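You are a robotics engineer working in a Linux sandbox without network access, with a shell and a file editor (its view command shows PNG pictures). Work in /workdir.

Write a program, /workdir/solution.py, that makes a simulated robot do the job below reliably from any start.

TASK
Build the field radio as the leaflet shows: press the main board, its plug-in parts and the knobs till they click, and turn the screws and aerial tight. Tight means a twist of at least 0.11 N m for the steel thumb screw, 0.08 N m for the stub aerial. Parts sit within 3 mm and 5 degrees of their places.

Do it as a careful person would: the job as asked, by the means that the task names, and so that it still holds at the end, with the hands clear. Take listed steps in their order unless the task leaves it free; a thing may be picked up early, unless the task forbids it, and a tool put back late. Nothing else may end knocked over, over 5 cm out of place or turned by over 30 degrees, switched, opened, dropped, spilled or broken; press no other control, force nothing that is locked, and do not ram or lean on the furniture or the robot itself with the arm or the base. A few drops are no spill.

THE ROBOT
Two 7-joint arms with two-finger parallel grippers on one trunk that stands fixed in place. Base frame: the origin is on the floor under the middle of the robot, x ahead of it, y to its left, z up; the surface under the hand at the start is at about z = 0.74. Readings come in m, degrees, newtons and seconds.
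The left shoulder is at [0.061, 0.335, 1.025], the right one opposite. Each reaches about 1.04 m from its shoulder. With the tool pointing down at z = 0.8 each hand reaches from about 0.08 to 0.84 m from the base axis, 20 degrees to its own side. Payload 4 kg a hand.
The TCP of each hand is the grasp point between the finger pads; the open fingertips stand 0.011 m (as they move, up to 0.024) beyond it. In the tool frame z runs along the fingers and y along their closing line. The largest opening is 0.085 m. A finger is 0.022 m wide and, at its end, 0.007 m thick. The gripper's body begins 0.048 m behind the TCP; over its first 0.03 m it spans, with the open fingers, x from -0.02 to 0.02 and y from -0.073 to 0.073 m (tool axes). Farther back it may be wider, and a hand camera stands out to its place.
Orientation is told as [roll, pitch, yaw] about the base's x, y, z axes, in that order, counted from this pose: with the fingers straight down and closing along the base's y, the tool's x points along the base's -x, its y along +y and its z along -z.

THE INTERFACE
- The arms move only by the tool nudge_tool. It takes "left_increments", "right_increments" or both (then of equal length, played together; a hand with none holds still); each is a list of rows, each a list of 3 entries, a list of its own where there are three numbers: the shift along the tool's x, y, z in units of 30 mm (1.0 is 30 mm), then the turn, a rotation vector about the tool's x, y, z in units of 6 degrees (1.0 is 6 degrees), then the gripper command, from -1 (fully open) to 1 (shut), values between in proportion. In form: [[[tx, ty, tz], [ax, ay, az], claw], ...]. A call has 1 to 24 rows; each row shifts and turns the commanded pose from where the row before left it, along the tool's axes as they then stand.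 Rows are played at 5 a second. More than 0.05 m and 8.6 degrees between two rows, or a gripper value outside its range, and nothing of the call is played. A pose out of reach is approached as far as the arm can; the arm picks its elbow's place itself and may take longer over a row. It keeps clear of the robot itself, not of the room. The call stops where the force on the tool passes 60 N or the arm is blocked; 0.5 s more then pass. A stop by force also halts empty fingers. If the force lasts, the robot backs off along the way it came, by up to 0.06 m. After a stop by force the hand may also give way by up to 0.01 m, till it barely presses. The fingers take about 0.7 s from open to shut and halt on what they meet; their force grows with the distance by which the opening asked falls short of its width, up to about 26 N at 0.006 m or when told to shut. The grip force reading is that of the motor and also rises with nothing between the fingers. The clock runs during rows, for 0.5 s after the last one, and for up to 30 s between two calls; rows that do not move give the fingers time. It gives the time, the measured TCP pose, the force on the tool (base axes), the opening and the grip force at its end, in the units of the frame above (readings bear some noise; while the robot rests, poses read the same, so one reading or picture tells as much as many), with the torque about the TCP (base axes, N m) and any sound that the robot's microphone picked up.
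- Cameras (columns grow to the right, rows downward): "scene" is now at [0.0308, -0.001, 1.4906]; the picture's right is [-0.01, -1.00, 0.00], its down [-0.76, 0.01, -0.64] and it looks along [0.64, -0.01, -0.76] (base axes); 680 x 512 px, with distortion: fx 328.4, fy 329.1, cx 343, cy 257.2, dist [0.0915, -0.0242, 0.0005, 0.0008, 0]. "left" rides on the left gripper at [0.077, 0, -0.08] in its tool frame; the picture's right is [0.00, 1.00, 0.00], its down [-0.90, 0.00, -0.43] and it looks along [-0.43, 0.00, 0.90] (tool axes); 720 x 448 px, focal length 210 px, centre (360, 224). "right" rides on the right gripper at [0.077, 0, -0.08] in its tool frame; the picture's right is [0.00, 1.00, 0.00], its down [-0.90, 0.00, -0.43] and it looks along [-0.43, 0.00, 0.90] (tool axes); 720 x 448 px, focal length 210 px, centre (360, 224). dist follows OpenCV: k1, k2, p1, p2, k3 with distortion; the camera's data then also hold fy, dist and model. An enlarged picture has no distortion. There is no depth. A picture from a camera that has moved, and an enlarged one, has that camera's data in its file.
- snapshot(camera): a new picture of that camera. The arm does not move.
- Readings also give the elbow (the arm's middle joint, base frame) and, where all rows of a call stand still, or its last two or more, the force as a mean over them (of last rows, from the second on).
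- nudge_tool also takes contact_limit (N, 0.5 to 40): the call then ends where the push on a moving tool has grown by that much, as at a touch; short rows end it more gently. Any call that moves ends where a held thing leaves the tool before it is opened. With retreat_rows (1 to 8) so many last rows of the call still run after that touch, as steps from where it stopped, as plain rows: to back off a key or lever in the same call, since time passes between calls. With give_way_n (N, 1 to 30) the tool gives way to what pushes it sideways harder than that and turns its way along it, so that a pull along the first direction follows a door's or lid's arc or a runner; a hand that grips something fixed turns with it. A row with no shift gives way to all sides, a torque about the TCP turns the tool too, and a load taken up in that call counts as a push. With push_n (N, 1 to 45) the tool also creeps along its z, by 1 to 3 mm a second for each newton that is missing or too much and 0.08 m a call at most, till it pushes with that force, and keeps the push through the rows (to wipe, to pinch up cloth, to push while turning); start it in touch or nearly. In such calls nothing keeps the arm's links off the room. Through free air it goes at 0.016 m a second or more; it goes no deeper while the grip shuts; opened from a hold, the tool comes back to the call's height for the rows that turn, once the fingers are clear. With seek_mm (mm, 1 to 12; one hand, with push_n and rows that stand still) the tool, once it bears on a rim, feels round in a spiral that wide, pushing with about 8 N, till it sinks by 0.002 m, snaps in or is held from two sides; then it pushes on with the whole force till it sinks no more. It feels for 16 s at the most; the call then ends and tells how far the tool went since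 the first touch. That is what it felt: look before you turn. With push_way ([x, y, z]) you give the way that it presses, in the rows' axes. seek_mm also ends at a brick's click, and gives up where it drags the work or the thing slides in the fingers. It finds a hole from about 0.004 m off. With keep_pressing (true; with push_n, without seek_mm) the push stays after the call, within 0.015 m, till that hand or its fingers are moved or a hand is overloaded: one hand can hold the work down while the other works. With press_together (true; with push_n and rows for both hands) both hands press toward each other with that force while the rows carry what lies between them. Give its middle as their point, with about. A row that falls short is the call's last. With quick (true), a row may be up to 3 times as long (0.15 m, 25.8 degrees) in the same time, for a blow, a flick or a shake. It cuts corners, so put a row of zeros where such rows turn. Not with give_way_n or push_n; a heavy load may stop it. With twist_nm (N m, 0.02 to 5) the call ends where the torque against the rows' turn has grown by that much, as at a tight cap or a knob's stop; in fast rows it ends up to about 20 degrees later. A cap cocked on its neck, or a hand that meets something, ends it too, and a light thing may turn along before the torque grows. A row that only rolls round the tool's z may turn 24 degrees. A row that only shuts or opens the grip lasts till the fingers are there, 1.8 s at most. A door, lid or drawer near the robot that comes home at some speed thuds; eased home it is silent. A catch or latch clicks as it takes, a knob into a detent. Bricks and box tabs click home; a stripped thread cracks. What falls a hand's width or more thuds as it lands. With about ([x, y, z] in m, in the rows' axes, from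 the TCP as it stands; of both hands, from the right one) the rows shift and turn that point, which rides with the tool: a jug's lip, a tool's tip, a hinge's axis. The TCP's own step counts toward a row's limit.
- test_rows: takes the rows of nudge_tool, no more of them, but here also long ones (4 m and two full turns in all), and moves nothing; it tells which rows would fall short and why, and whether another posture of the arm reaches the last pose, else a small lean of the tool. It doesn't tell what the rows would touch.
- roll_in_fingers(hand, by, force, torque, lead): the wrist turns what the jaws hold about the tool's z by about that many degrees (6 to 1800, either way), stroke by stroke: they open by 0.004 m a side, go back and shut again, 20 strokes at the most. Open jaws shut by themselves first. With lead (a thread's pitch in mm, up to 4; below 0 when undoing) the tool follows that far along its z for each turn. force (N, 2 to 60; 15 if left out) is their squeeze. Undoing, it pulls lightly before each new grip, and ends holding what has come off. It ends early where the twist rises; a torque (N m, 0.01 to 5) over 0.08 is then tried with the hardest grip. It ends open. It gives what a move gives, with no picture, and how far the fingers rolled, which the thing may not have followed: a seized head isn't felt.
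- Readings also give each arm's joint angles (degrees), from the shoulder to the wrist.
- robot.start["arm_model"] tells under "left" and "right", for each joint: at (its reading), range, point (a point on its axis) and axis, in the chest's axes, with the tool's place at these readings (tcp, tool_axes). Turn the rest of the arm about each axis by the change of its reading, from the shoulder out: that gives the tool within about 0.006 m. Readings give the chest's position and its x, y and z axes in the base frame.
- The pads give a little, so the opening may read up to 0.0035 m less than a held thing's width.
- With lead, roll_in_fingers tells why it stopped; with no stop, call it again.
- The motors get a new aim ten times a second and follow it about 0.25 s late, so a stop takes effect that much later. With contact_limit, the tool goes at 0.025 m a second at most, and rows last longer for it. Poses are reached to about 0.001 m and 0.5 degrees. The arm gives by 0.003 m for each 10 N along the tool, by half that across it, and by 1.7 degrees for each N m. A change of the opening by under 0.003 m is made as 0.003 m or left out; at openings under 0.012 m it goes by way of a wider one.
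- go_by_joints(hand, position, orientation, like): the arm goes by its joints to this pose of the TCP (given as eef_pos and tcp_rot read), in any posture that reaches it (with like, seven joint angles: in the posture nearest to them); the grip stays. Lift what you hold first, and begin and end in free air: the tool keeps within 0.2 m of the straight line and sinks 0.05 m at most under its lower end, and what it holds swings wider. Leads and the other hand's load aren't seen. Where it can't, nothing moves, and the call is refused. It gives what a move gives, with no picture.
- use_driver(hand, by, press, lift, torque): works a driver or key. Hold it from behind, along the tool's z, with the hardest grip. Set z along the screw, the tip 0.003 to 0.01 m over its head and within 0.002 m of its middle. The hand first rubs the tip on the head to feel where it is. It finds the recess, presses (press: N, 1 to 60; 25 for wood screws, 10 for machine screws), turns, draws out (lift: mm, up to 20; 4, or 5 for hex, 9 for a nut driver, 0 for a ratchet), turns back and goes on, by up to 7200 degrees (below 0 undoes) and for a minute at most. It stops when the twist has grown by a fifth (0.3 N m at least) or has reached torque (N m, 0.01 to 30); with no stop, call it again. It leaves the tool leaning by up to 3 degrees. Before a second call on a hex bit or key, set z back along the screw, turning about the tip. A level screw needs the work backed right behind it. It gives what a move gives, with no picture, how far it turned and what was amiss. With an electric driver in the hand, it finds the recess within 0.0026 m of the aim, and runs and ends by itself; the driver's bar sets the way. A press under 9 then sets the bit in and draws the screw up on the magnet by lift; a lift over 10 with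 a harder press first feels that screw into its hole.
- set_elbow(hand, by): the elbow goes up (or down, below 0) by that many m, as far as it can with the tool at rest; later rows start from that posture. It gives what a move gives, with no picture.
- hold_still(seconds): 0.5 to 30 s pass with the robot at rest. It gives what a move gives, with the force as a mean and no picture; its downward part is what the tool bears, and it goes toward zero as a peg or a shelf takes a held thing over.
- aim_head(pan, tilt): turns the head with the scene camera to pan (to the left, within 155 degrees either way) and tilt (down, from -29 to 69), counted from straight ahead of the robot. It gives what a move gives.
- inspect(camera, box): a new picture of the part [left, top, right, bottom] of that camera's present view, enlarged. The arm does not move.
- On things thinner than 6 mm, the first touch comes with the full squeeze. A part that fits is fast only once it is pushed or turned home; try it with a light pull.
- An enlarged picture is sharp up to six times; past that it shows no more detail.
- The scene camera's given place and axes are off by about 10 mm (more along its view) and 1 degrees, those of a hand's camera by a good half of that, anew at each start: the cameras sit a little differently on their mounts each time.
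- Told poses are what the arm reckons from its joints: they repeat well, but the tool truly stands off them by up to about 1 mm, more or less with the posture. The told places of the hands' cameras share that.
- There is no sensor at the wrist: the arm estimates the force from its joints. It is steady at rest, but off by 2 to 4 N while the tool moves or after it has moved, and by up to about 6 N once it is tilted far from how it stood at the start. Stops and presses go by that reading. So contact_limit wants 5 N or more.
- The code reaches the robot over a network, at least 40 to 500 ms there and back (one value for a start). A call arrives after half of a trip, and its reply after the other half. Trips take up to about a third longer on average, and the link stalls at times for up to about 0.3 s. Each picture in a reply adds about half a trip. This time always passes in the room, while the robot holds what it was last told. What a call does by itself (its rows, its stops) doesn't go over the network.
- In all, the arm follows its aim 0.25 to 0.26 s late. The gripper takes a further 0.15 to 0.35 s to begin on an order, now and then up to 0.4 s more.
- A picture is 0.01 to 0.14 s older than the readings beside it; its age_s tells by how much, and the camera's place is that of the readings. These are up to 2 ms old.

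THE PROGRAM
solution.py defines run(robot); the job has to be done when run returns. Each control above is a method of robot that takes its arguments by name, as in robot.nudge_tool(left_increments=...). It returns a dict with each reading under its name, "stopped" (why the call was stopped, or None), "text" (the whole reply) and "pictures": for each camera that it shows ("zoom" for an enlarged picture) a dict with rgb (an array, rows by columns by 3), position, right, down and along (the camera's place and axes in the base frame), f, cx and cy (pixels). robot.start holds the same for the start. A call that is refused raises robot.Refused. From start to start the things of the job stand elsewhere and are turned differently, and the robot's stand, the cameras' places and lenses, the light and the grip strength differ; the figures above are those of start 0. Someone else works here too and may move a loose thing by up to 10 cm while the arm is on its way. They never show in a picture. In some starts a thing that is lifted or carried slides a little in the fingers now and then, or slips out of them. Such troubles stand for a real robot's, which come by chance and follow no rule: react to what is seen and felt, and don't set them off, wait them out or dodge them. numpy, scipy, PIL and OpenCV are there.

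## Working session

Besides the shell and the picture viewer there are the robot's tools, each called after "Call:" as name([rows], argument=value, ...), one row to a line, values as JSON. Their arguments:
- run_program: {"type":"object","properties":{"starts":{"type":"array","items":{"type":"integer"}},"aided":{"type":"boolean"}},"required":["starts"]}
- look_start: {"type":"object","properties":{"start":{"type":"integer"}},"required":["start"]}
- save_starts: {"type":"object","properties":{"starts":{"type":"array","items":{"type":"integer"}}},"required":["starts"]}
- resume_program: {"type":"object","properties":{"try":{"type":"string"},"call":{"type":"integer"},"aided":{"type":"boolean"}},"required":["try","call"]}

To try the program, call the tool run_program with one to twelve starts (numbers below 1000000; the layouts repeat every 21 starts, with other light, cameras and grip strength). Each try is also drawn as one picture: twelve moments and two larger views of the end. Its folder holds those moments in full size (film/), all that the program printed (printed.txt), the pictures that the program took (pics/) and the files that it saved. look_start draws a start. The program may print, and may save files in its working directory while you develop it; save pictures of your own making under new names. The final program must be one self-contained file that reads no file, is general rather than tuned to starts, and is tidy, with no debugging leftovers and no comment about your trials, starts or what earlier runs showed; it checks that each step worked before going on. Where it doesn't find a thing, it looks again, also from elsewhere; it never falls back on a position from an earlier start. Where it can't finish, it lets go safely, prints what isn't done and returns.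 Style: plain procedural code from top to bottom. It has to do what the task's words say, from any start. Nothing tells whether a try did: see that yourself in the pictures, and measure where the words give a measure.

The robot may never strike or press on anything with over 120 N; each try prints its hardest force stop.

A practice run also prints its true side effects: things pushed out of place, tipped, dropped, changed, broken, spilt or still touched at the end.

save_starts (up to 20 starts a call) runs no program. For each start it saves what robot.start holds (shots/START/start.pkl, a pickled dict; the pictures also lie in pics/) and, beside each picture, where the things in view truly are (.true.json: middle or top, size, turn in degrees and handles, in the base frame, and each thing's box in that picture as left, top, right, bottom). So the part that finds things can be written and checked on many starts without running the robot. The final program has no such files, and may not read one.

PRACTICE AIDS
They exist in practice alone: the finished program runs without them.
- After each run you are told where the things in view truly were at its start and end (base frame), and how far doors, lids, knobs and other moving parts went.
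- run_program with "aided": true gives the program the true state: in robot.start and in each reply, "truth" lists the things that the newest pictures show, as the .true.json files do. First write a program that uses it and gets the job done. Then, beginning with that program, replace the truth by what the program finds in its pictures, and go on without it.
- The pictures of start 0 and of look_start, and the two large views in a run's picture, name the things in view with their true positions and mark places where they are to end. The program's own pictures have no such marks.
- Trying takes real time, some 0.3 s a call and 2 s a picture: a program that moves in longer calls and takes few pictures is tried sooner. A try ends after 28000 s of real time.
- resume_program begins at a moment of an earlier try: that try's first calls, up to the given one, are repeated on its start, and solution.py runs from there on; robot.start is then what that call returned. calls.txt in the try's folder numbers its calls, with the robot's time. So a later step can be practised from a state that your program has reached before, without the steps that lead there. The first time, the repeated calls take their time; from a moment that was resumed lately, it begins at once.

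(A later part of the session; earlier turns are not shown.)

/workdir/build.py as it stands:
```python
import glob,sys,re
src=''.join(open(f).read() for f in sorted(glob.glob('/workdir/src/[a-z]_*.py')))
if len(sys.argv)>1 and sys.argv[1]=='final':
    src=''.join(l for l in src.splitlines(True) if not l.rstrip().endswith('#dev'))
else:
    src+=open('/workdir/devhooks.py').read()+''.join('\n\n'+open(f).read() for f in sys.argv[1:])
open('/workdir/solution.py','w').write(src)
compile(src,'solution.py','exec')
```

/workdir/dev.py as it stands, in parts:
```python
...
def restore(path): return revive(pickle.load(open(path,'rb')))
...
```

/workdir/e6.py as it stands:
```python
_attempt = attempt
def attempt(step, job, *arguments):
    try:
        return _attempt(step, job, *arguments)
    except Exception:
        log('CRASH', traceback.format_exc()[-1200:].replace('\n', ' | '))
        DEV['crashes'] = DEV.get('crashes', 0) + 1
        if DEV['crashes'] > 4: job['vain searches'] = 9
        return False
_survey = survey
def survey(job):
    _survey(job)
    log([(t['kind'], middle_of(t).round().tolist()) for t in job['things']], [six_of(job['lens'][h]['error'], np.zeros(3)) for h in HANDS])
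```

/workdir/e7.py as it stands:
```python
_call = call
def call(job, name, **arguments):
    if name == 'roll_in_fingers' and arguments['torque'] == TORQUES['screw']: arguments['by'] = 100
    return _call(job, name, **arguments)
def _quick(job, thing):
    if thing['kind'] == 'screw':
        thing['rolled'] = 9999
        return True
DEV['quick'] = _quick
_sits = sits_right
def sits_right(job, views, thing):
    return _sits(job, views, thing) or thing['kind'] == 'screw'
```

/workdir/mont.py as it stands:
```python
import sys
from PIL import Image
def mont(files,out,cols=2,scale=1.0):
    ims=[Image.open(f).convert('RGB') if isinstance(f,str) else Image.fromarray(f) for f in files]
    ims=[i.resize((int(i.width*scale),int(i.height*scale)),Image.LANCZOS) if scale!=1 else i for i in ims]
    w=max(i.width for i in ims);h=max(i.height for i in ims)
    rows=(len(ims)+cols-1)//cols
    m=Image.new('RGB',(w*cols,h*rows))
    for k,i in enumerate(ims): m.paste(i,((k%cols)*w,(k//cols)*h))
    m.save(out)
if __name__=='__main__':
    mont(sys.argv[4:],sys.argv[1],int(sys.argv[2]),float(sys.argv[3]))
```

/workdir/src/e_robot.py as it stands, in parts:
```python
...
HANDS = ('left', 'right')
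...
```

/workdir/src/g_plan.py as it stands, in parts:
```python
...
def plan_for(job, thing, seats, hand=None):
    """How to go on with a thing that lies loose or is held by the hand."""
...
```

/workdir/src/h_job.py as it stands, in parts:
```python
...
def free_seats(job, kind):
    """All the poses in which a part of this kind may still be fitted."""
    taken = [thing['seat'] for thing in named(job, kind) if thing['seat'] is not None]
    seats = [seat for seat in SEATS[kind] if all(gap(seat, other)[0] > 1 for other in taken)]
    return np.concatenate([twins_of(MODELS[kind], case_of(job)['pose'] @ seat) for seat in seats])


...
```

```bash
cd /workdir && export OMP_NUM_THREADS=1 OPENBLAS_NUM_THREADS=1 && python t56.py 019_start32,019_start33,019_start31 crystal | cut -c1-170; cat > t73.py <<'E'
from dev import *
import dev
# planner while holding, offline
n=0
for ck in sorted(glob.glob('runs/019_start33/ck/*'))[:60:3]:
    job=restore(ck)
    for hand in HANDS:
        if job['held'][hand]:
            th=job['held'][hand][0]
            p=plan_for(job,th,free_seats(job,th['kind']),hand)
E
python t73.py | cut -c1-200 | head; python build.py e6.py e7.py
```

```text
start32 240 crystal [ 0.  -1.2] 0.95 0.96 OLD [ 0.6 -0.7 -0.6] tilt 84/90 NEW [ 0.6 -0.8 -0.4] tilt 90/90
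start32 243 crystal [0. 0.] 0.98 0.98 OLD [ 0.4 -1.1 -0.5] tilt 90/96 NEW [ 0.5 -1.1 -0.3] tilt 96/96
start32 265 crystal [0. 0.] 0.98 0.98 OLD [ 1.5 -1.  -0.5] yaw 1 tilt 0/0 NEW [ 1.6 -1.  -0.5] yaw 1 tilt 0/0
start32 285 crystal [0. 0.] 1.0 1.0 OLD [ 0.7  1.9 -0.1] yaw 0 tilt 12/1 NEW [ 0.7  1.1 -0.2] yaw 0 tilt 0/1
start32 288 crystal [0. 0.] 0.92 0.92 OLD [ 0.9  2.1 -0.4] yaw -0 tilt 6/12 NEW [ 0.8  1.  -0.4] yaw -0 tilt 12/12
start33 359 crystal [ 0.  -1.2] 0.73 0.93 OLD [-0.3  0.  -0.9] tilt 90/89 NEW [-0.3  0.  -0.9] tilt 90/89
start33 363 crystal [0. 0.] 0.96 0.96 OLD [ 1.2 -1.4 -1.6] tilt 84/89 NEW [ 1.2 -1.4 -1.1] tilt 90/89
start33 380 crystal [0.  1.2] 0.48 0.93 OLD [-0.1 -0.8 -0.7] tilt 96/90 NEW [ 0.1 -0.9 -0.5] tilt 90/90
start33 384 crystal [0. 0.] 0.92 0.92 OLD [ 0.7 -1.2  0.5] yaw 1 tilt 0/6 NEW [ 0.5 -1.1  0.3] yaw 1 tilt 6/6
start33 401 crystal [0. 0.] 0.86 0.86 OLD [-0.4 -0.1 -1. ] yaw -1 tilt 6/0 NEW [-0.6 -0.  -0.6] yaw -1 tilt 0/0
start33 404 crystal [0. 0.] 1.0 1.0 OLD [ 0.5  1.  -0.7] yaw -1 tilt 0/6 NEW [ 0.6  1.2 -0.2] yaw -1 tilt 6/6
start33 407 crystal [0. 0.] 0.66 0.66 OLD [ 0.9  0.4 -1. ] yaw -0 tilt 0/6 NEW [ 0.9  0.5 -0.5] yaw -0 tilt 6/6
start31 483 crystal [0. 0.] 0.93 0.93 OLD [-1.   0.2 -0.8] tilt 84/90 NEW [-1.   0.3 -0.5] tilt 90/90
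start31 486 crystal [0. 0.] 1.0 1.0 OLD [-0.2  0.1 -0.5] tilt 90/96 NEW [-0.1  0.1 -0.2] tilt 96/96
start31 525 crystal [0. 0.] 0.99 0.99 OLD [-0.8  0.1 -1.2] yaw -1 tilt 6/2 NEW [-0.5  0.1 -1.1] yaw -1 tilt 0/2
start31 528 crystal [0. 0.] 0.94 0.94 OLD [ 0.2  0.5 -0.7] yaw -0 tilt 0/4 NEW [ 0.2  0.2 -0.6] yaw -1 tilt 6/4
start31 531 crystal [0. 0.] 0.94 0.94 OLD [-0.8  0.3 -1.3] yaw -1 tilt 1/4 NEW [-0.7  0.  -1.3] yaw -1 tilt 6/4
[[0.92 0.7  6.  ]
 [1.   0.5  0.  ]] [[1.8 1.  6. ]
 [1.3 0.9 1. ]] 9.401136636734009 21
route processor 0.0 [('left', [0.0, 0.0, 0.0], 0), ('left', [715.0, 100.0, 766.0], 0)]
route tuner 7.6 [('left', [0.0, 0.0, 0.0], 1), ('left', [591.0, -17.0, 752.0], 1), ('left', [591.0, -17.0, 752.0], 0), ('left', [716.0, 134.0, 766.0], 0)]
route tuner 0.0 [('left', [0.0, 0.0, 0.0], 0), ('left', [715.0, 134.0, 766.0], 0)]
route display 0.2 [('right', [0.0, 0.0, 0.0], 5), ('right', [715.0, 26.0, 765.0], 5)]
route display 6.4 [('left', [0.0, 0.0, 0.0], 0), ('left', [591.0, -17.0, 752.0], 0), ('left', [591.0, -17.0, 752.0], 0), ('left', [715.0, 26.0, 765.0], 0)]
route display 0.2 [('left', [0.0, 0.0, 0.0], 0), ('left', [715.0, 26.0, 766.0], 0)]
route crystal 13.2 [('right', [0.0, 0.0, 0.0], 90), ('right', [578.0, 121.0, 758.0], 0), ('right', [578.0, 121.0, 758.0], 60), ('right', [716.0, 77.0, 766.0], 30)]
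route buzzer 0.4 [('left', [0.0, 0.0, 0.0], 20), ('left', [716.0, 57.0, 766.0], 20)]
route battery 1.1 [('right', [0.0, 0.0, 0.0], 6), ('right', [706.0, -17.0, 756.0], 6)]
route shield 0.1 [('left', [0.0, 0.0, 0.0], 10), ('left', [716.0, 133.0, 764.0], 10)]
```

Call:
run_program(starts=[24,27,28,35,36,37,38,40], aided=true)

```text
start 24: the program ran to its end; ended at 1559 s after 829 calls; force stops 0; side effects: none; picture: runs/020_start24/film.png
truly, at the start (base frame, m): orange battery middle [0.536, 0.385, 0.761], turned 58.0 degrees; radio lid middle [0.77, 0.4, 0.78], turned -90.0 degrees; green main board middle [0.645, 0.395, 0.771], turned -90.0 degrees; red tuner module middle [0.63, -0.198, 0.76], turned -118.0 degrees; blue processor module middle [0.669, -0.041, 0.76], turned 78.0 degrees; purple display module middle [0.522, -0.215, 0.761], turned 15.0 degrees; silver crystal middle [0.575, -0.264, 0.758], turned -95.0 degrees; black buzzer middle [0.583, 0.122, 0.761], turned -131.0 degrees; tin shield middle [0.524, 0.057, 0.762], turned 51.0 degrees; steel thumb screw middle [0.614, -0.12, 0.762], turned 139.0 degrees; steel thumb screw middle [0.661, -0.082, 0.762], turned 35.0 degrees; steel thumb screw middle [0.801, -0.084, 0.765], turned -109.0 degrees; steel thumb screw middle [0.846, -0.236, 0.762], turned -112.0 degrees; black radio knob middle [0.533, -0.001, 0.761], turned -124.0 degrees; black radio knob middle [0.516, -0.074, 0.761], turned 148.0 degrees; black radio knob middle [0.777, -0.285, 0.761], turned 170.0 degrees
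truly, at the end (base frame, m): orange battery middle [0.704, 0.032, 0.765], turned -90.0 degrees; radio lid middle [0.704, 0.119, 0.802], turned -90.0 degrees; green main board middle [0.715, 0.131, 0.767], turned -90.0 degrees; red tuner module middle [0.715, 0.184, 0.773], turned -90.0 degrees; blue processor module middle [0.715, 0.15, 0.774], turned -90.0 degrees; purple display module middle [0.714, 0.075, 0.774], turned -90.0 degrees; silver crystal middle [0.715, 0.126, 0.773], turned -89.0 degrees; black buzzer middle [0.715, 0.106, 0.774], turned 178.0 degrees; tin shield middle [0.715, 0.183, 0.775], turned -90.0 degrees; steel thumb screw middle [0.654, 0.019, 0.8], turned 12.0 degrees; steel thumb screw middle [0.655, 0.219, 0.8], turned 148.0 degrees; steel thumb screw middle [0.754, 0.019, 0.8], turned 52.0 degrees; steel thumb screw middle [0.755, 0.219, 0.8], turned 30.0 degrees; black radio knob middle [0.667, 0.077, 0.802], turned -116.0 degrees; black radio knob middle [0.667, 0.177, 0.802], turned 171.0 degrees; black radio knob middle [0.667, 0.127, 0.802], turned 160.0 degrees
Trouble: the tuner slipped out of the fingers.
Trouble: the fingers missed the crystal.
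Trouble: the fingers missed the crystal.
Trouble: the fingers missed the crystal.
Trouble: the battery slipped out of the fingers.
The radio is built.

start 27: the program ran to its end; ended at 1041 s after 622 calls; force stops 0; side effects: none; picture: runs/020_start27/film.png
truly, at the start (base frame, m): orange battery middle [0.57, 0.434, 0.761], turned 25.0 degrees; radio lid middle [0.77, 0.45, 0.78], turned -90.0 degrees; green main board middle [0.645, 0.445, 0.771], turned -90.0 degrees; red tuner module middle [0.799, 0.022, 0.76], turned 0.0 degrees; blue processor module middle [0.64, -0.157, 0.76], turned -85.0 degrees; purple display module middle [0.717, -0.277, 0.75], turned 127.0 degrees; silver crystal middle [0.775, -0.195, 0.758], turned 15.0 degrees; black buzzer middle [0.807, -0.115, 0.761], turned 37.0 degrees; tin shield middle [0.503, 0.186, 0.758], turned 83.0 degrees; steel thumb screw middle [0.553, 0.018, 0.762], turned -34.0 degrees; steel thumb screw middle [0.59, -0.092, 0.762], turned 91.0 degrees; steel thumb screw middle [0.526, -0.143, 0.762], turned -47.0 degrees; steel thumb screw middle [0.639, -0.22, 0.762], turned 63.0 degrees; black radio knob middle [0.654, 0.029, 0.761], turned -22.0 degrees; black radio knob middle [0.624, -0.015, 0.761], turned 131.0 degrees; black radio knob middle [0.608, 0.105, 0.761], turned 140.0 degrees
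truly, at the end (base frame, m): orange battery middle [0.57, 0.434, 0.761], turned 25.0 degrees; radio lid middle [0.77, 0.45, 0.78], turned -90.0 degrees; green main board middle [0.715, 0.193, 0.772], turned -90.0 degrees; red tuner module middle [0.587, 0.174, 0.76], turned 180.0 degrees; blue processor module middle [0.716, 0.211, 0.779], turned -91.0 degrees; purple display module middle [0.716, -0.279, 0.75], turned 129.0 degrees; silver crystal middle [0.775, -0.195, 0.758], turned 15.0 degrees; black buzzer middle [0.807, -0.115, 0.761], turned 37.0 degrees; tin shield middle [0.502, 0.186, 0.758], turned 85.0 degrees; steel thumb screw middle [0.553, 0.018, 0.762], turned -34.0 degrees; steel thumb screw middle [0.59, -0.092, 0.762], turned 91.0 degrees; steel thumb screw middle [0.526, -0.143, 0.762], turned -46.0 degrees; steel thumb screw middle [0.639, -0.22, 0.762], turned 63.0 degrees; black radio knob middle [0.654, 0.029, 0.761], turned -22.0 degrees; black radio knob middle [0.624, -0.015, 0.761], turned 131.0 degrees; black radio knob middle [0.608, 0.105, 0.761], turned 140.0 degrees
Trouble: the fingers missed the tuner.
Trouble: the tuner did not go in.
Trouble: the tuner did not go in.
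Trouble: the tuner did not go in.
Trouble: the tuner is not to be seen.
Trouble: the tuner is not to be seen.
Trouble: the tuner did not go in.
Trouble: the tuner did not go in.
Not done: tuner, display, crystal, buzzer, battery, shield, lid, screw, knob, aerial.

start 28: the program ran to its end; ended at 1456 s after 854 calls; force stops 0; side effects: radio screw0 is still touched; picture: runs/020_start28/film.png
truly, at the start (base frame, m): orange battery middle [0.57, 0.108, 0.761], turned -87.0 degrees; radio lid middle [0.77, 0.35, 0.78], turned -90.0 degrees; green main board middle [0.645, 0.345, 0.771], turned -90.0 degrees; red tuner module middle [0.595, -0.229, 0.76], turned -157.0 degrees; blue processor module middle [0.741, -0.189, 0.763], turned 159.0 degrees; purple display module middle [0.714, -0.1, 0.761], turned -131.0 degrees; silver crystal middle [0.527, 0.01, 0.758], turned 60.0 degrees; black buzzer middle [0.801, -0.228, 0.761], turned 137.0 degrees; tin shield middle [0.812, 0.001, 0.762], turned 133.0 degrees; steel thumb screw middle [0.507, -0.01, 0.748], turned -62.0 degrees; steel thumb screw middle [0.592, -0.134, 0.762], turned 58.0 degrees; steel thumb screw middle [0.664, -0.278, 0.762], turned -107.0 degrees; steel thumb screw middle [0.726, -0.335, 0.762], turned 86.0 degrees; black radio knob middle [0.64, -0.182, 0.761], turned 71.0 degrees; black radio knob middle [0.495, -0.181, 0.751], turned -88.0 degrees; black radio knob middle [0.817, -0.355, 0.761], turned 151.0 degrees
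truly, at the end (base frame, m): orange battery middle [0.705, -0.019, 0.765], turned -90.0 degrees; radio lid middle [0.705, 0.069, 0.802], turned -90.0 degrees; red tuner module middle [0.715, 0.133, 0.773], turned -89.0 degrees; blue processor module middle [0.715, 0.099, 0.774], turned -90.0 degrees; purple display module middle [0.715, 0.025, 0.774], turned -90.0 degrees; silver crystal middle [0.715, 0.076, 0.773], turned -90.0 degrees; black buzzer middle [0.715, 0.056, 0.774], turned 179.0 degrees; tin shield middle [0.715, 0.133, 0.775], turned 90.0 degrees; steel thumb screw middle [0.569, -0.115, 0.939], turned -147.0 degrees; steel thumb screw middle [0.755, 0.169, 0.8], turned 45.0 degrees; steel thumb screw middle [0.655, 0.169, 0.8], turned 11.0 degrees; steel thumb screw middle [0.655, -0.031, 0.8], turned 58.0 degrees; black radio knob middle [0.64, -0.182, 0.761], turned 71.0 degrees; black radio knob middle [0.495, -0.181, 0.751], turned -88.0 degrees; black radio knob middle [0.817, -0.355, 0.761], turned 151.0 degrees; stub aerial middle [0.68, -0.31, 0.799], turned -90.0 degrees
y_joints was refused: it found no way there; nothing moved.
Trouble: go_by_joints was refused: it found no way there; nothing moved.
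Trouble: go_by_joints was refused: it found no way there; nothing moved.
Trouble: go_by_joints was refused: it found no way there; nothing moved.
Trouble: go_by_joints was refused: it found no way there; nothing moved.
Trouble: go_by_joints was refused: it found no way there; nothing moved.
Trouble: go_by_joints was refused: it found no way there; nothing moved.
Trouble: go_by_joints was refused: it found no way there; nothing moved.
Trouble: go_by_joints was refused: it found no way there; nothing moved.
Trouble: go_by_joints was refused: it found no way there; nothing moved.
Trouble: go_by_joints was refused: it found no way there; nothing moved.
Trouble: go_by_joints was refused: it found no way there; nothing moved.
Trouble: go_by_joints was refused: it found no way there; nothing moved.
Trouble: go_by_joints was refused: it found no way there; nothing moved.
Trouble: go_by_joints was refused: it found no way there; nothing moved.
Trouble: go_by_joints was refused: it found no way there; nothing moved.
Trouble: go_by_joints was refused: it found no way there; nothing moved.
Trouble: go_by_joints was refused: it found no way there; nothing moved.
Trouble: go_by_joints was refused: it found no way there; nothing moved.
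Trouble: go_by_joints was refused: it found no way there; nothing moved.
Trouble: go_by_joints was refused: it found no way there; nothing moved.
Trouble: go_by_joints was refused: it found no way there; nothing moved.
Trouble: go_by_joints was refused: it found no way there; nothing moved.
Trouble: go_by_joints was refused: it found no way there; nothing moved.
Trouble: go_by_joints was refused: it found no way there; nothing moved.
Trouble: go_by_joints was refused: it found no way there; nothing moved.
Trouble: go_by_joints was refused: it found no way there; nothing moved.
Trouble: go_by_joints was refused: it found no way there; nothing moved.
Trouble: go_by_joints was refused: it found no way there; nothing moved.
Trouble: go_by_joints was refused: it found no way there; nothing moved.
Trouble: go_by_joints was refused: it found no way there; nothing moved.
Trouble: go_by_joints was refused: it found no way there; nothing moved.
Trouble: go_by_joints was refused: it found no way there; nothing moved.
Trouble: go_by_joints was refused: it found no way there; nothing moved.
Not done: screw, knob, aerial.

start 35: the program ran to its end; ended at 1783 s after 870 calls; force stops 0; side effects: none; picture: runs/020_start35/film.png
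truly, at the start (base frame, m): orange battery middle [0.561, 0.39, 0.761], turned 78.0 degrees; radio lid middle [0.77, 0.4, 0.78], turned -90.0 degrees; green main board middle [0.645, 0.395, 0.771], turned -90.0 degrees; red tuner module middle [0.586, 0.201, 0.76], turned -112.0 degrees; blue processor module middle [0.82, -0.114, 0.762], turned -79.0 degrees; purple display module middle [0.747, -0.134, 0.762], turned 35.0 degrees; silver crystal middle [0.649, -0.161, 0.758], turned 147.0 degrees; tin shield middle [0.742, -0.222, 0.762], turned 26.0 degrees; steel thumb screw middle [0.548, -0.147, 0.765], turned -169.0 degrees; steel thumb screw middle [0.566, -0.013, 0.762], turned -126.0 degrees; steel thumb screw middle [0.535, 0.159, 0.762], turned 50.0 degrees; steel thumb screw middle [0.802, -0.264, 0.762], turned -93.0 degrees; black radio knob middle [0.632, -0.112, 0.761], turned -27.0 degrees; black radio knob middle [0.601, -0.056, 0.761], turned 56.0 degrees; black radio knob middle [0.639, -0.256, 0.761], turned -74.0 degrees; stub aerial middle [0.68, -0.26, 0.799], turned -90.0 degrees
truly, at the end (base frame, m): orange battery middle [0.704, 0.031, 0.765], turned -90.0 degrees; radio lid middle [0.704, 0.12, 0.802], turned -90.0 degrees; green main board middle [0.715, 0.131, 0.767], turned -90.0 degrees; red tuner module middle [0.715, 0.183, 0.773], turned -90.0 degrees; purple display module middle [0.715, 0.075, 0.774], turned -90.0 degrees; silver crystal middle [0.715, 0.126, 0.773], turned 90.0 degrees; tin shield middle [0.715, 0.183, 0.775], turned 91.0 degrees; steel thumb screw middle [0.755, 0.019, 0.8], turned 50.0 degrees; steel thumb screw middle [0.655, 0.019, 0.8], turned 121.0 degrees; steel thumb screw middle [0.755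, 0.219, 0.8], turned 99.0 degrees; steel thumb screw middle [0.655, 0.219, 0.8], turned 136.0 degrees; black radio knob middle [0.667, 0.127, 0.802], turned 41.0 degrees; black radio knob middle [0.667, 0.077, 0.802], turned 47.0 degrees; black radio knob middle [0.667, 0.177, 0.802], turned -72.0 degrees; stub aerial middle [0.712, 0.038, 0.842], turned -65.0 degrees; teal t-shirt middle [0.629, 0.735, 0.778], its own corners (two of the hem, then the upper outer ends) [[0.638, 0.857, 0.746], [0.619, 0.709, 0.745], [0.686, 0.729, 0.745], [0.653, 0.773, 0.75]], the middle of its top edge [0.655, 0.777, 0.77], 18% lying open
Trouble: the display slipped out of the fingers.
Trouble: there is no way to bring the crystal to its place.
Trouble: the screw could not be put down there.
The radio is built.

start 36: the program ran to its end; ended at 2440 s after 1128 calls; force stops 0; side effects: none; picture: runs/020_start36/film.png
truly, at the start (base frame, m): orange battery middle [0.559, -0.048, 0.761], turned 85.0 degrees; radio lid middle [0.77, 0.3, 0.78], turned -90.0 degrees; green main board middle [0.645, 0.295, 0.771], turned -90.0 degrees; red tuner module middle [0.553, 0.016, 0.76], turned -13.0 degrees; blue processor module middle [0.836, -0.245, 0.76], turned -117.0 degrees; purple display module middle [0.603, -0.428, 0.749], turned -151.0 degrees; black buzzer middle [0.751, -0.272, 0.761], turned 106.0 degrees; tin shield middle [0.8, -0.118, 0.762], turned -80.0 degrees; steel thumb screw middle [0.53, -0.17, 0.762], turned 173.0 degrees; steel thumb screw middle [0.53, -0.246, 0.762], turned 24.0 degrees; steel thumb screw middle [0.711, -0.373, 0.762], turned -93.0 degrees; steel thumb screw middle [0.733, -0.322, 0.762], turned -85.0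 degrees; black radio knob middle [0.564, -0.107, 0.761], turned 139.0 degrees; black radio knob middle [0.648, -0.158, 0.761], turned -49.0 degrees; black radio knob middle [0.497, -0.342, 0.751], turned -93.0 degrees; stub aerial middle [0.68, -0.36, 0.799], turned -90.0 degrees
truly, at the end (base frame, m): orange battery middle [0.706, -0.068, 0.765], turned 90.0 degrees; radio lid middle [0.704, 0.02, 0.802], turned -90.0 degrees; green main board middle [0.715, 0.031, 0.767], turned -90.0 degrees; red tuner module middle [0.715, 0.083, 0.773], turned -89.0 degrees; blue processor module middle [0.715, 0.049, 0.774], turned -90.0 degrees; purple display module middle [0.715, -0.025, 0.774], turned -89.0 degrees; silver crystal middle [0.715, 0.026, 0.773], turned -90.0 degrees; black buzzer middle [0.715, 0.006, 0.774], turned -179.0 degrees; tin shield middle [0.715, 0.083, 0.775], turned -90.0 degrees; steel thumb screw middle [0.755, -0.081, 0.8], turned -22.0 degrees; steel thumb screw middle [0.755, 0.119, 0.8], turned 104.0 degrees; steel thumb screw middle [0.655, -0.081, 0.8], turned -14.0 degrees; steel thumb screw middle [0.655, 0.119, 0.8], turned -105.0 degrees; black radio knob middle [0.667, 0.027, 0.802], turned 149.0 degrees; black radio knob middle [0.667, -0.023, 0.802], turned -57.0 degrees; black radio knob middle [0.667, 0.077, 0.802], turned -116.0 degrees
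Trouble: the fingers missed the crystal.
Trouble: the processor is not in its place.
Trouble: the processor is not where it was.
Trouble: the fingers missed the processor.
Trouble: the processor is not where it was.
Trouble: the fingers missed the processor.
Trouble: there is no way to bring the processor to its place.
Trouble: the fingers missed the processor.
Trouble: the fingers missed the processor.
Trouble: the processor is not to be seen.
Trouble: the processor is not to be seen.
Trouble: the fingers missed the processor.
The radio is built.

start 37: the program ran to its end; ended at 446 s after 323 calls; force stops 0; side effects: none; picture: runs/020_start37/film.png
truly, at the start (base frame, m): orange battery middle [0.561, 0.039, 0.761], turned 86.0 degrees; radio lid middle [0.77, 0.4, 0.78], turned -90.0 degrees; green main board middle [0.645, 0.395, 0.771], turned -90.0 degrees; red tuner module middle [0.799, 0.046, 0.76], turned -168.0 degrees; blue processor module middle [0.842, -0.155, 0.76], turned -31.0 degrees; purple display module middle [0.699, -0.188, 0.761], turned 99.0 degrees; silver crystal middle [0.603, 0.158, 0.758], turned 54.0 degrees; black buzzer middle [0.667, -0.082, 0.761], turned -47.0 degrees; tin shield middle [0.783, -0.289, 0.762], turned -159.0 degrees; steel thumb screw middle [0.521, -0.104, 0.762], turned -150.0 degrees; steel thumb screw middle [0.573, -0.026, 0.762], turned -72.0 degrees; steel thumb screw middle [0.567, 0.113, 0.762], turned 31.0 degrees; steel thumb screw middle [0.633, -0.223, 0.762], turned 31.0 degrees; black radio knob middle [0.649, -0.02, 0.761], turned -92.0 degrees; black radio knob middle [0.503, -0.035, 0.751], turned -88.0 degrees; black radio knob middle [0.732, -0.046, 0.761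], turned 51.0 degrees
truly, at the end (base frame, m): orange battery middle [0.561, 0.039, 0.761], turned 86.0 degrees; radio lid middle [0.77, 0.4, 0.78], turned -90.0 degrees; green main board middle [0.705, 0.18, 0.781], turned -88.0 degrees; red tuner module middle [0.799, 0.046, 0.76], turned -168.0 degrees; blue processor module middle [0.842, -0.155, 0.76], turned -31.0 degrees; purple display module middle [0.699, -0.188, 0.761], turned 99.0 degrees; silver crystal middle [0.603, 0.158, 0.758], turned 54.0 degrees; black buzzer middle [0.667, -0.082, 0.761], turned -47.0 degrees; tin shield middle [0.783, -0.289, 0.762], turned -159.0 degrees; steel thumb screw middle [0.522, -0.105, 0.762], turned -60.0 degrees; steel thumb screw middle [0.574, -0.026, 0.762], turned 17.0 degrees; steel thumb screw middle [0.568, 0.112, 0.762], turned -58.0 degrees; steel thumb screw middle [0.633, -0.224, 0.762], turned -58.0 degrees; black radio knob middle [0.649, -0.02, 0.761], turned -92.0 degrees; black radio knob middle [0.503, -0.035, 0.751], turned -88.0 degrees; black radio knob middle [0.732, -0.046, 0.761], turned 51.0 degrees
Trouble: the board slipped out of the fingers.
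Trouble: the board is not to be seen.
Trouble: the board is not to be seen.
Trouble: the board is not to be seen.
Trouble: the board is not to be seen.
Trouble: the board is not to be seen.
Not done: board, processor, tuner, display, crystal, buzzer, battery, shield, lid, screw, knob, aerial.

start 38: the program ran to its end; ended at 2023 s after 908 calls; force stops 0; side effects: none; picture: runs/020_start38/film.png
truly, at the start (base frame, m): orange battery middle [0.503, 0.031, 0.757], turned 87.0 degrees; radio lid middle [0.77, 0.4, 0.78], turned -90.0 degrees; green main board middle [0.645, 0.395, 0.771], turned -90.0 degrees; red tuner module middle [0.707, -0.147, 0.761], turned 6.0 degrees; blue processor module middle [0.724, -0.308, 0.76], turned 96.0 degrees; purple display module middle [0.798, -0.272, 0.761], turned 41.0 degrees; silver crystal middle [0.744, -0.112, 0.758], turned 139.0 degrees; black buzzer middle [0.85, -0.183, 0.761], turned 71.0 degrees; tin shield middle [0.596, 0.104, 0.762], turned 94.0 degrees; steel thumb screw middle [0.575, -0.015, 0.762], turned -173.0 degrees; steel thumb screw middle [0.539, -0.076, 0.762], turned 62.0 degrees; steel thumb screw middle [0.593, -0.21, 0.762], turned 7.0 degrees; steel thumb screw middle [0.601, -0.291, 0.762], turned 30.0 degrees; black radio knob middle [0.643, -0.065, 0.761], turned -90.0 degrees; black radio knob middle [0.602, -0.084, 0.761], turned 86.0 degrees; black radio knob middle [0.516, -0.201, 0.761], turned -77.0 degrees
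truly, at the end (base frame, m): orange battery middle [0.706, 0.032, 0.765], turned 90.0 degrees; radio lid middle [0.705, 0.119, 0.802], turned -90.0 degrees; green main board middle [0.716, 0.131, 0.767], turned -90.0 degrees; red tuner module middle [0.716, 0.183, 0.773], turned -91.0 degrees; purple display module middle [0.716, 0.075, 0.774], turned -91.0 degrees; silver crystal middle [0.716, 0.126, 0.773], turned 90.0 degrees; black buzzer middle [0.716, 0.106, 0.774], turned 0.0 degrees; tin shield middle [0.716, 0.183, 0.775], turned 90.0 degrees; steel thumb screw middle [0.656, 0.019, 0.8], turned 118.0 degrees; steel thumb screw middle [0.756, 0.219, 0.8], turned 55.0 degrees; steel thumb screw middle [0.756, 0.019, 0.8], turned 142.0 degrees; steel thumb screw middle [0.656, 0.219, 0.8], turned -154.0 degrees; black radio knob middle [0.668, 0.077, 0.802], turned -67.0 degrees; black radio knob middle [0.668, 0.177, 0.802], turned 100.0 degrees; black radio knob middle [0.668, 0.127, 0.802], turned -45.0 degrees; stub aerial middle [0.713, 0.037, 0.842], turned -106.0 degrees
Trouble: the fingers missed the processor.
Trouble: the processor is not where it was.
Trouble: the processor is not in its place.
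The radio is built.

start 40: the program ran to its end; ended at 1716 s after 779 calls; force stops 0; side effects: none; picture: runs/020_start40/film.png
truly, at the start (base frame, m): orange battery middle [0.575, 0.353, 0.761], turned 89.0 degrees; radio lid middle [0.77, 0.4, 0.78], turned -90.0 degrees; green main board middle [0.645, 0.395, 0.771], turned -90.0 degrees; red tuner module middle [0.777, -0.284, 0.76], turned -146.0 degrees; blue processor module middle [0.848, -0.265, 0.76], turned -40.0 degrees; purple display module middle [0.607, -0.297, 0.761], turned -85.0 degrees; silver crystal middle [0.854, -0.127, 0.758], turned -29.0 degrees; black buzzer middle [0.523, -0.257, 0.761], turned -116.0 degrees; tin shield middle [0.559, 0.22, 0.762], turned -161.0 degrees; steel thumb screw middle [0.518, -0.135, 0.762], turned -146.0 degrees; steel thumb screw middle [0.638, -0.018, 0.762], turned -57.0 degrees; steel thumb screw middle [0.703, -0.374, 0.75], turned -65.0 degrees; steel thumb screw middle [0.549, 0.062, 0.762], turned 17.0 degrees; black radio knob middle [0.621, -0.06, 0.761], turned -93.0 degrees; black radio knob middle [0.61, -0.139, 0.761], turned 11.0 degrees; black radio knob middle [0.834, 0.049, 0.761], turned -93.0 degrees
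truly, at the end (base frame, m): orange battery middle [0.705, 0.032, 0.765], turned -90.0 degrees; radio lid middle [0.705, 0.119, 0.802], turned -90.0 degrees; green main board middle [0.716, 0.131, 0.767], turned -90.0 degrees; blue processor module middle [0.716, 0.149, 0.774], turned -92.0 degrees; purple display module middle [0.716, 0.075, 0.774], turned -90.0 degrees; silver crystal middle [0.716, 0.126, 0.773], turned 89.0 degrees; black buzzer middle [0.716, 0.106, 0.774], turned -178.0 degrees; tin shield middle [0.716, 0.183, 0.775], turned 90.0 degrees; steel thumb screw middle [0.656, 0.219, 0.8], turned 14.0 degrees; steel thumb screw middle [0.756, 0.219, 0.8], turned 82.0 degrees; steel thumb screw middle [0.756, 0.019, 0.8], turned 144.0 degrees; steel thumb screw middle [0.656, 0.019, 0.8], turned 21.0 degrees; black radio knob middle [0.668, 0.127, 0.802], turned -77.0 degrees; black radio knob middle [0.668, 0.177, 0.802], turned 39.0 degrees; black radio knob middle [0.668, 0.077, 0.802], turned -97.0 degrees; stub aerial middle [0.713, 0.037, 0.842], turned -75.0 degrees
The radio is built.
```

```bash
cd /workdir; wc -l src/*; cat lg.sh; ls runs | tail -12
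```

```text
   240 src/a_geometry.py
   143 src/b_models.py
   111 src/c_fit.py
   299 src/d_search.py
   104 src/d_world.py
   335 src/e_robot.py
   330 src/f_scene.py
   291 src/g_plan.py
   644 src/h_job.py
  2497 total
#!/bin/bash
# lg.sh run [from] [to] [pattern]
grep -v '^  File\|^    \|^Traceback\|^$' /workdir/runs/$1/log.txt | sed -E "s/(left|right) joints allow a turn about the tool's z of: \[[^]]*\]//g; s/: the force on the tool changed by as much as was asked; the commanded pose now lies on the row's line, as far along as the tool got//; s/nudge_tool //; s/([0-9]\.[0-9]{2})[0-9]+/\1/g; s/\.0,/,/g; s/\.0\]/]/g; s/'//g; s/  +/ /g" | awk -v a=${2:-0} -v b=${3:-99999} '{n=substr($1,2)+0; if(substr($1,1,1)!="[") n=last; last=n; if(n>=a&&n<=b) print}' | grep -E "${4:-.}" | cut -c1-${W:-260}
019_start29
019_start31
019_start32
019_start33
020_start24
020_start27
020_start28
020_start35
020_start36
020_start37
020_start38
020_start40
```

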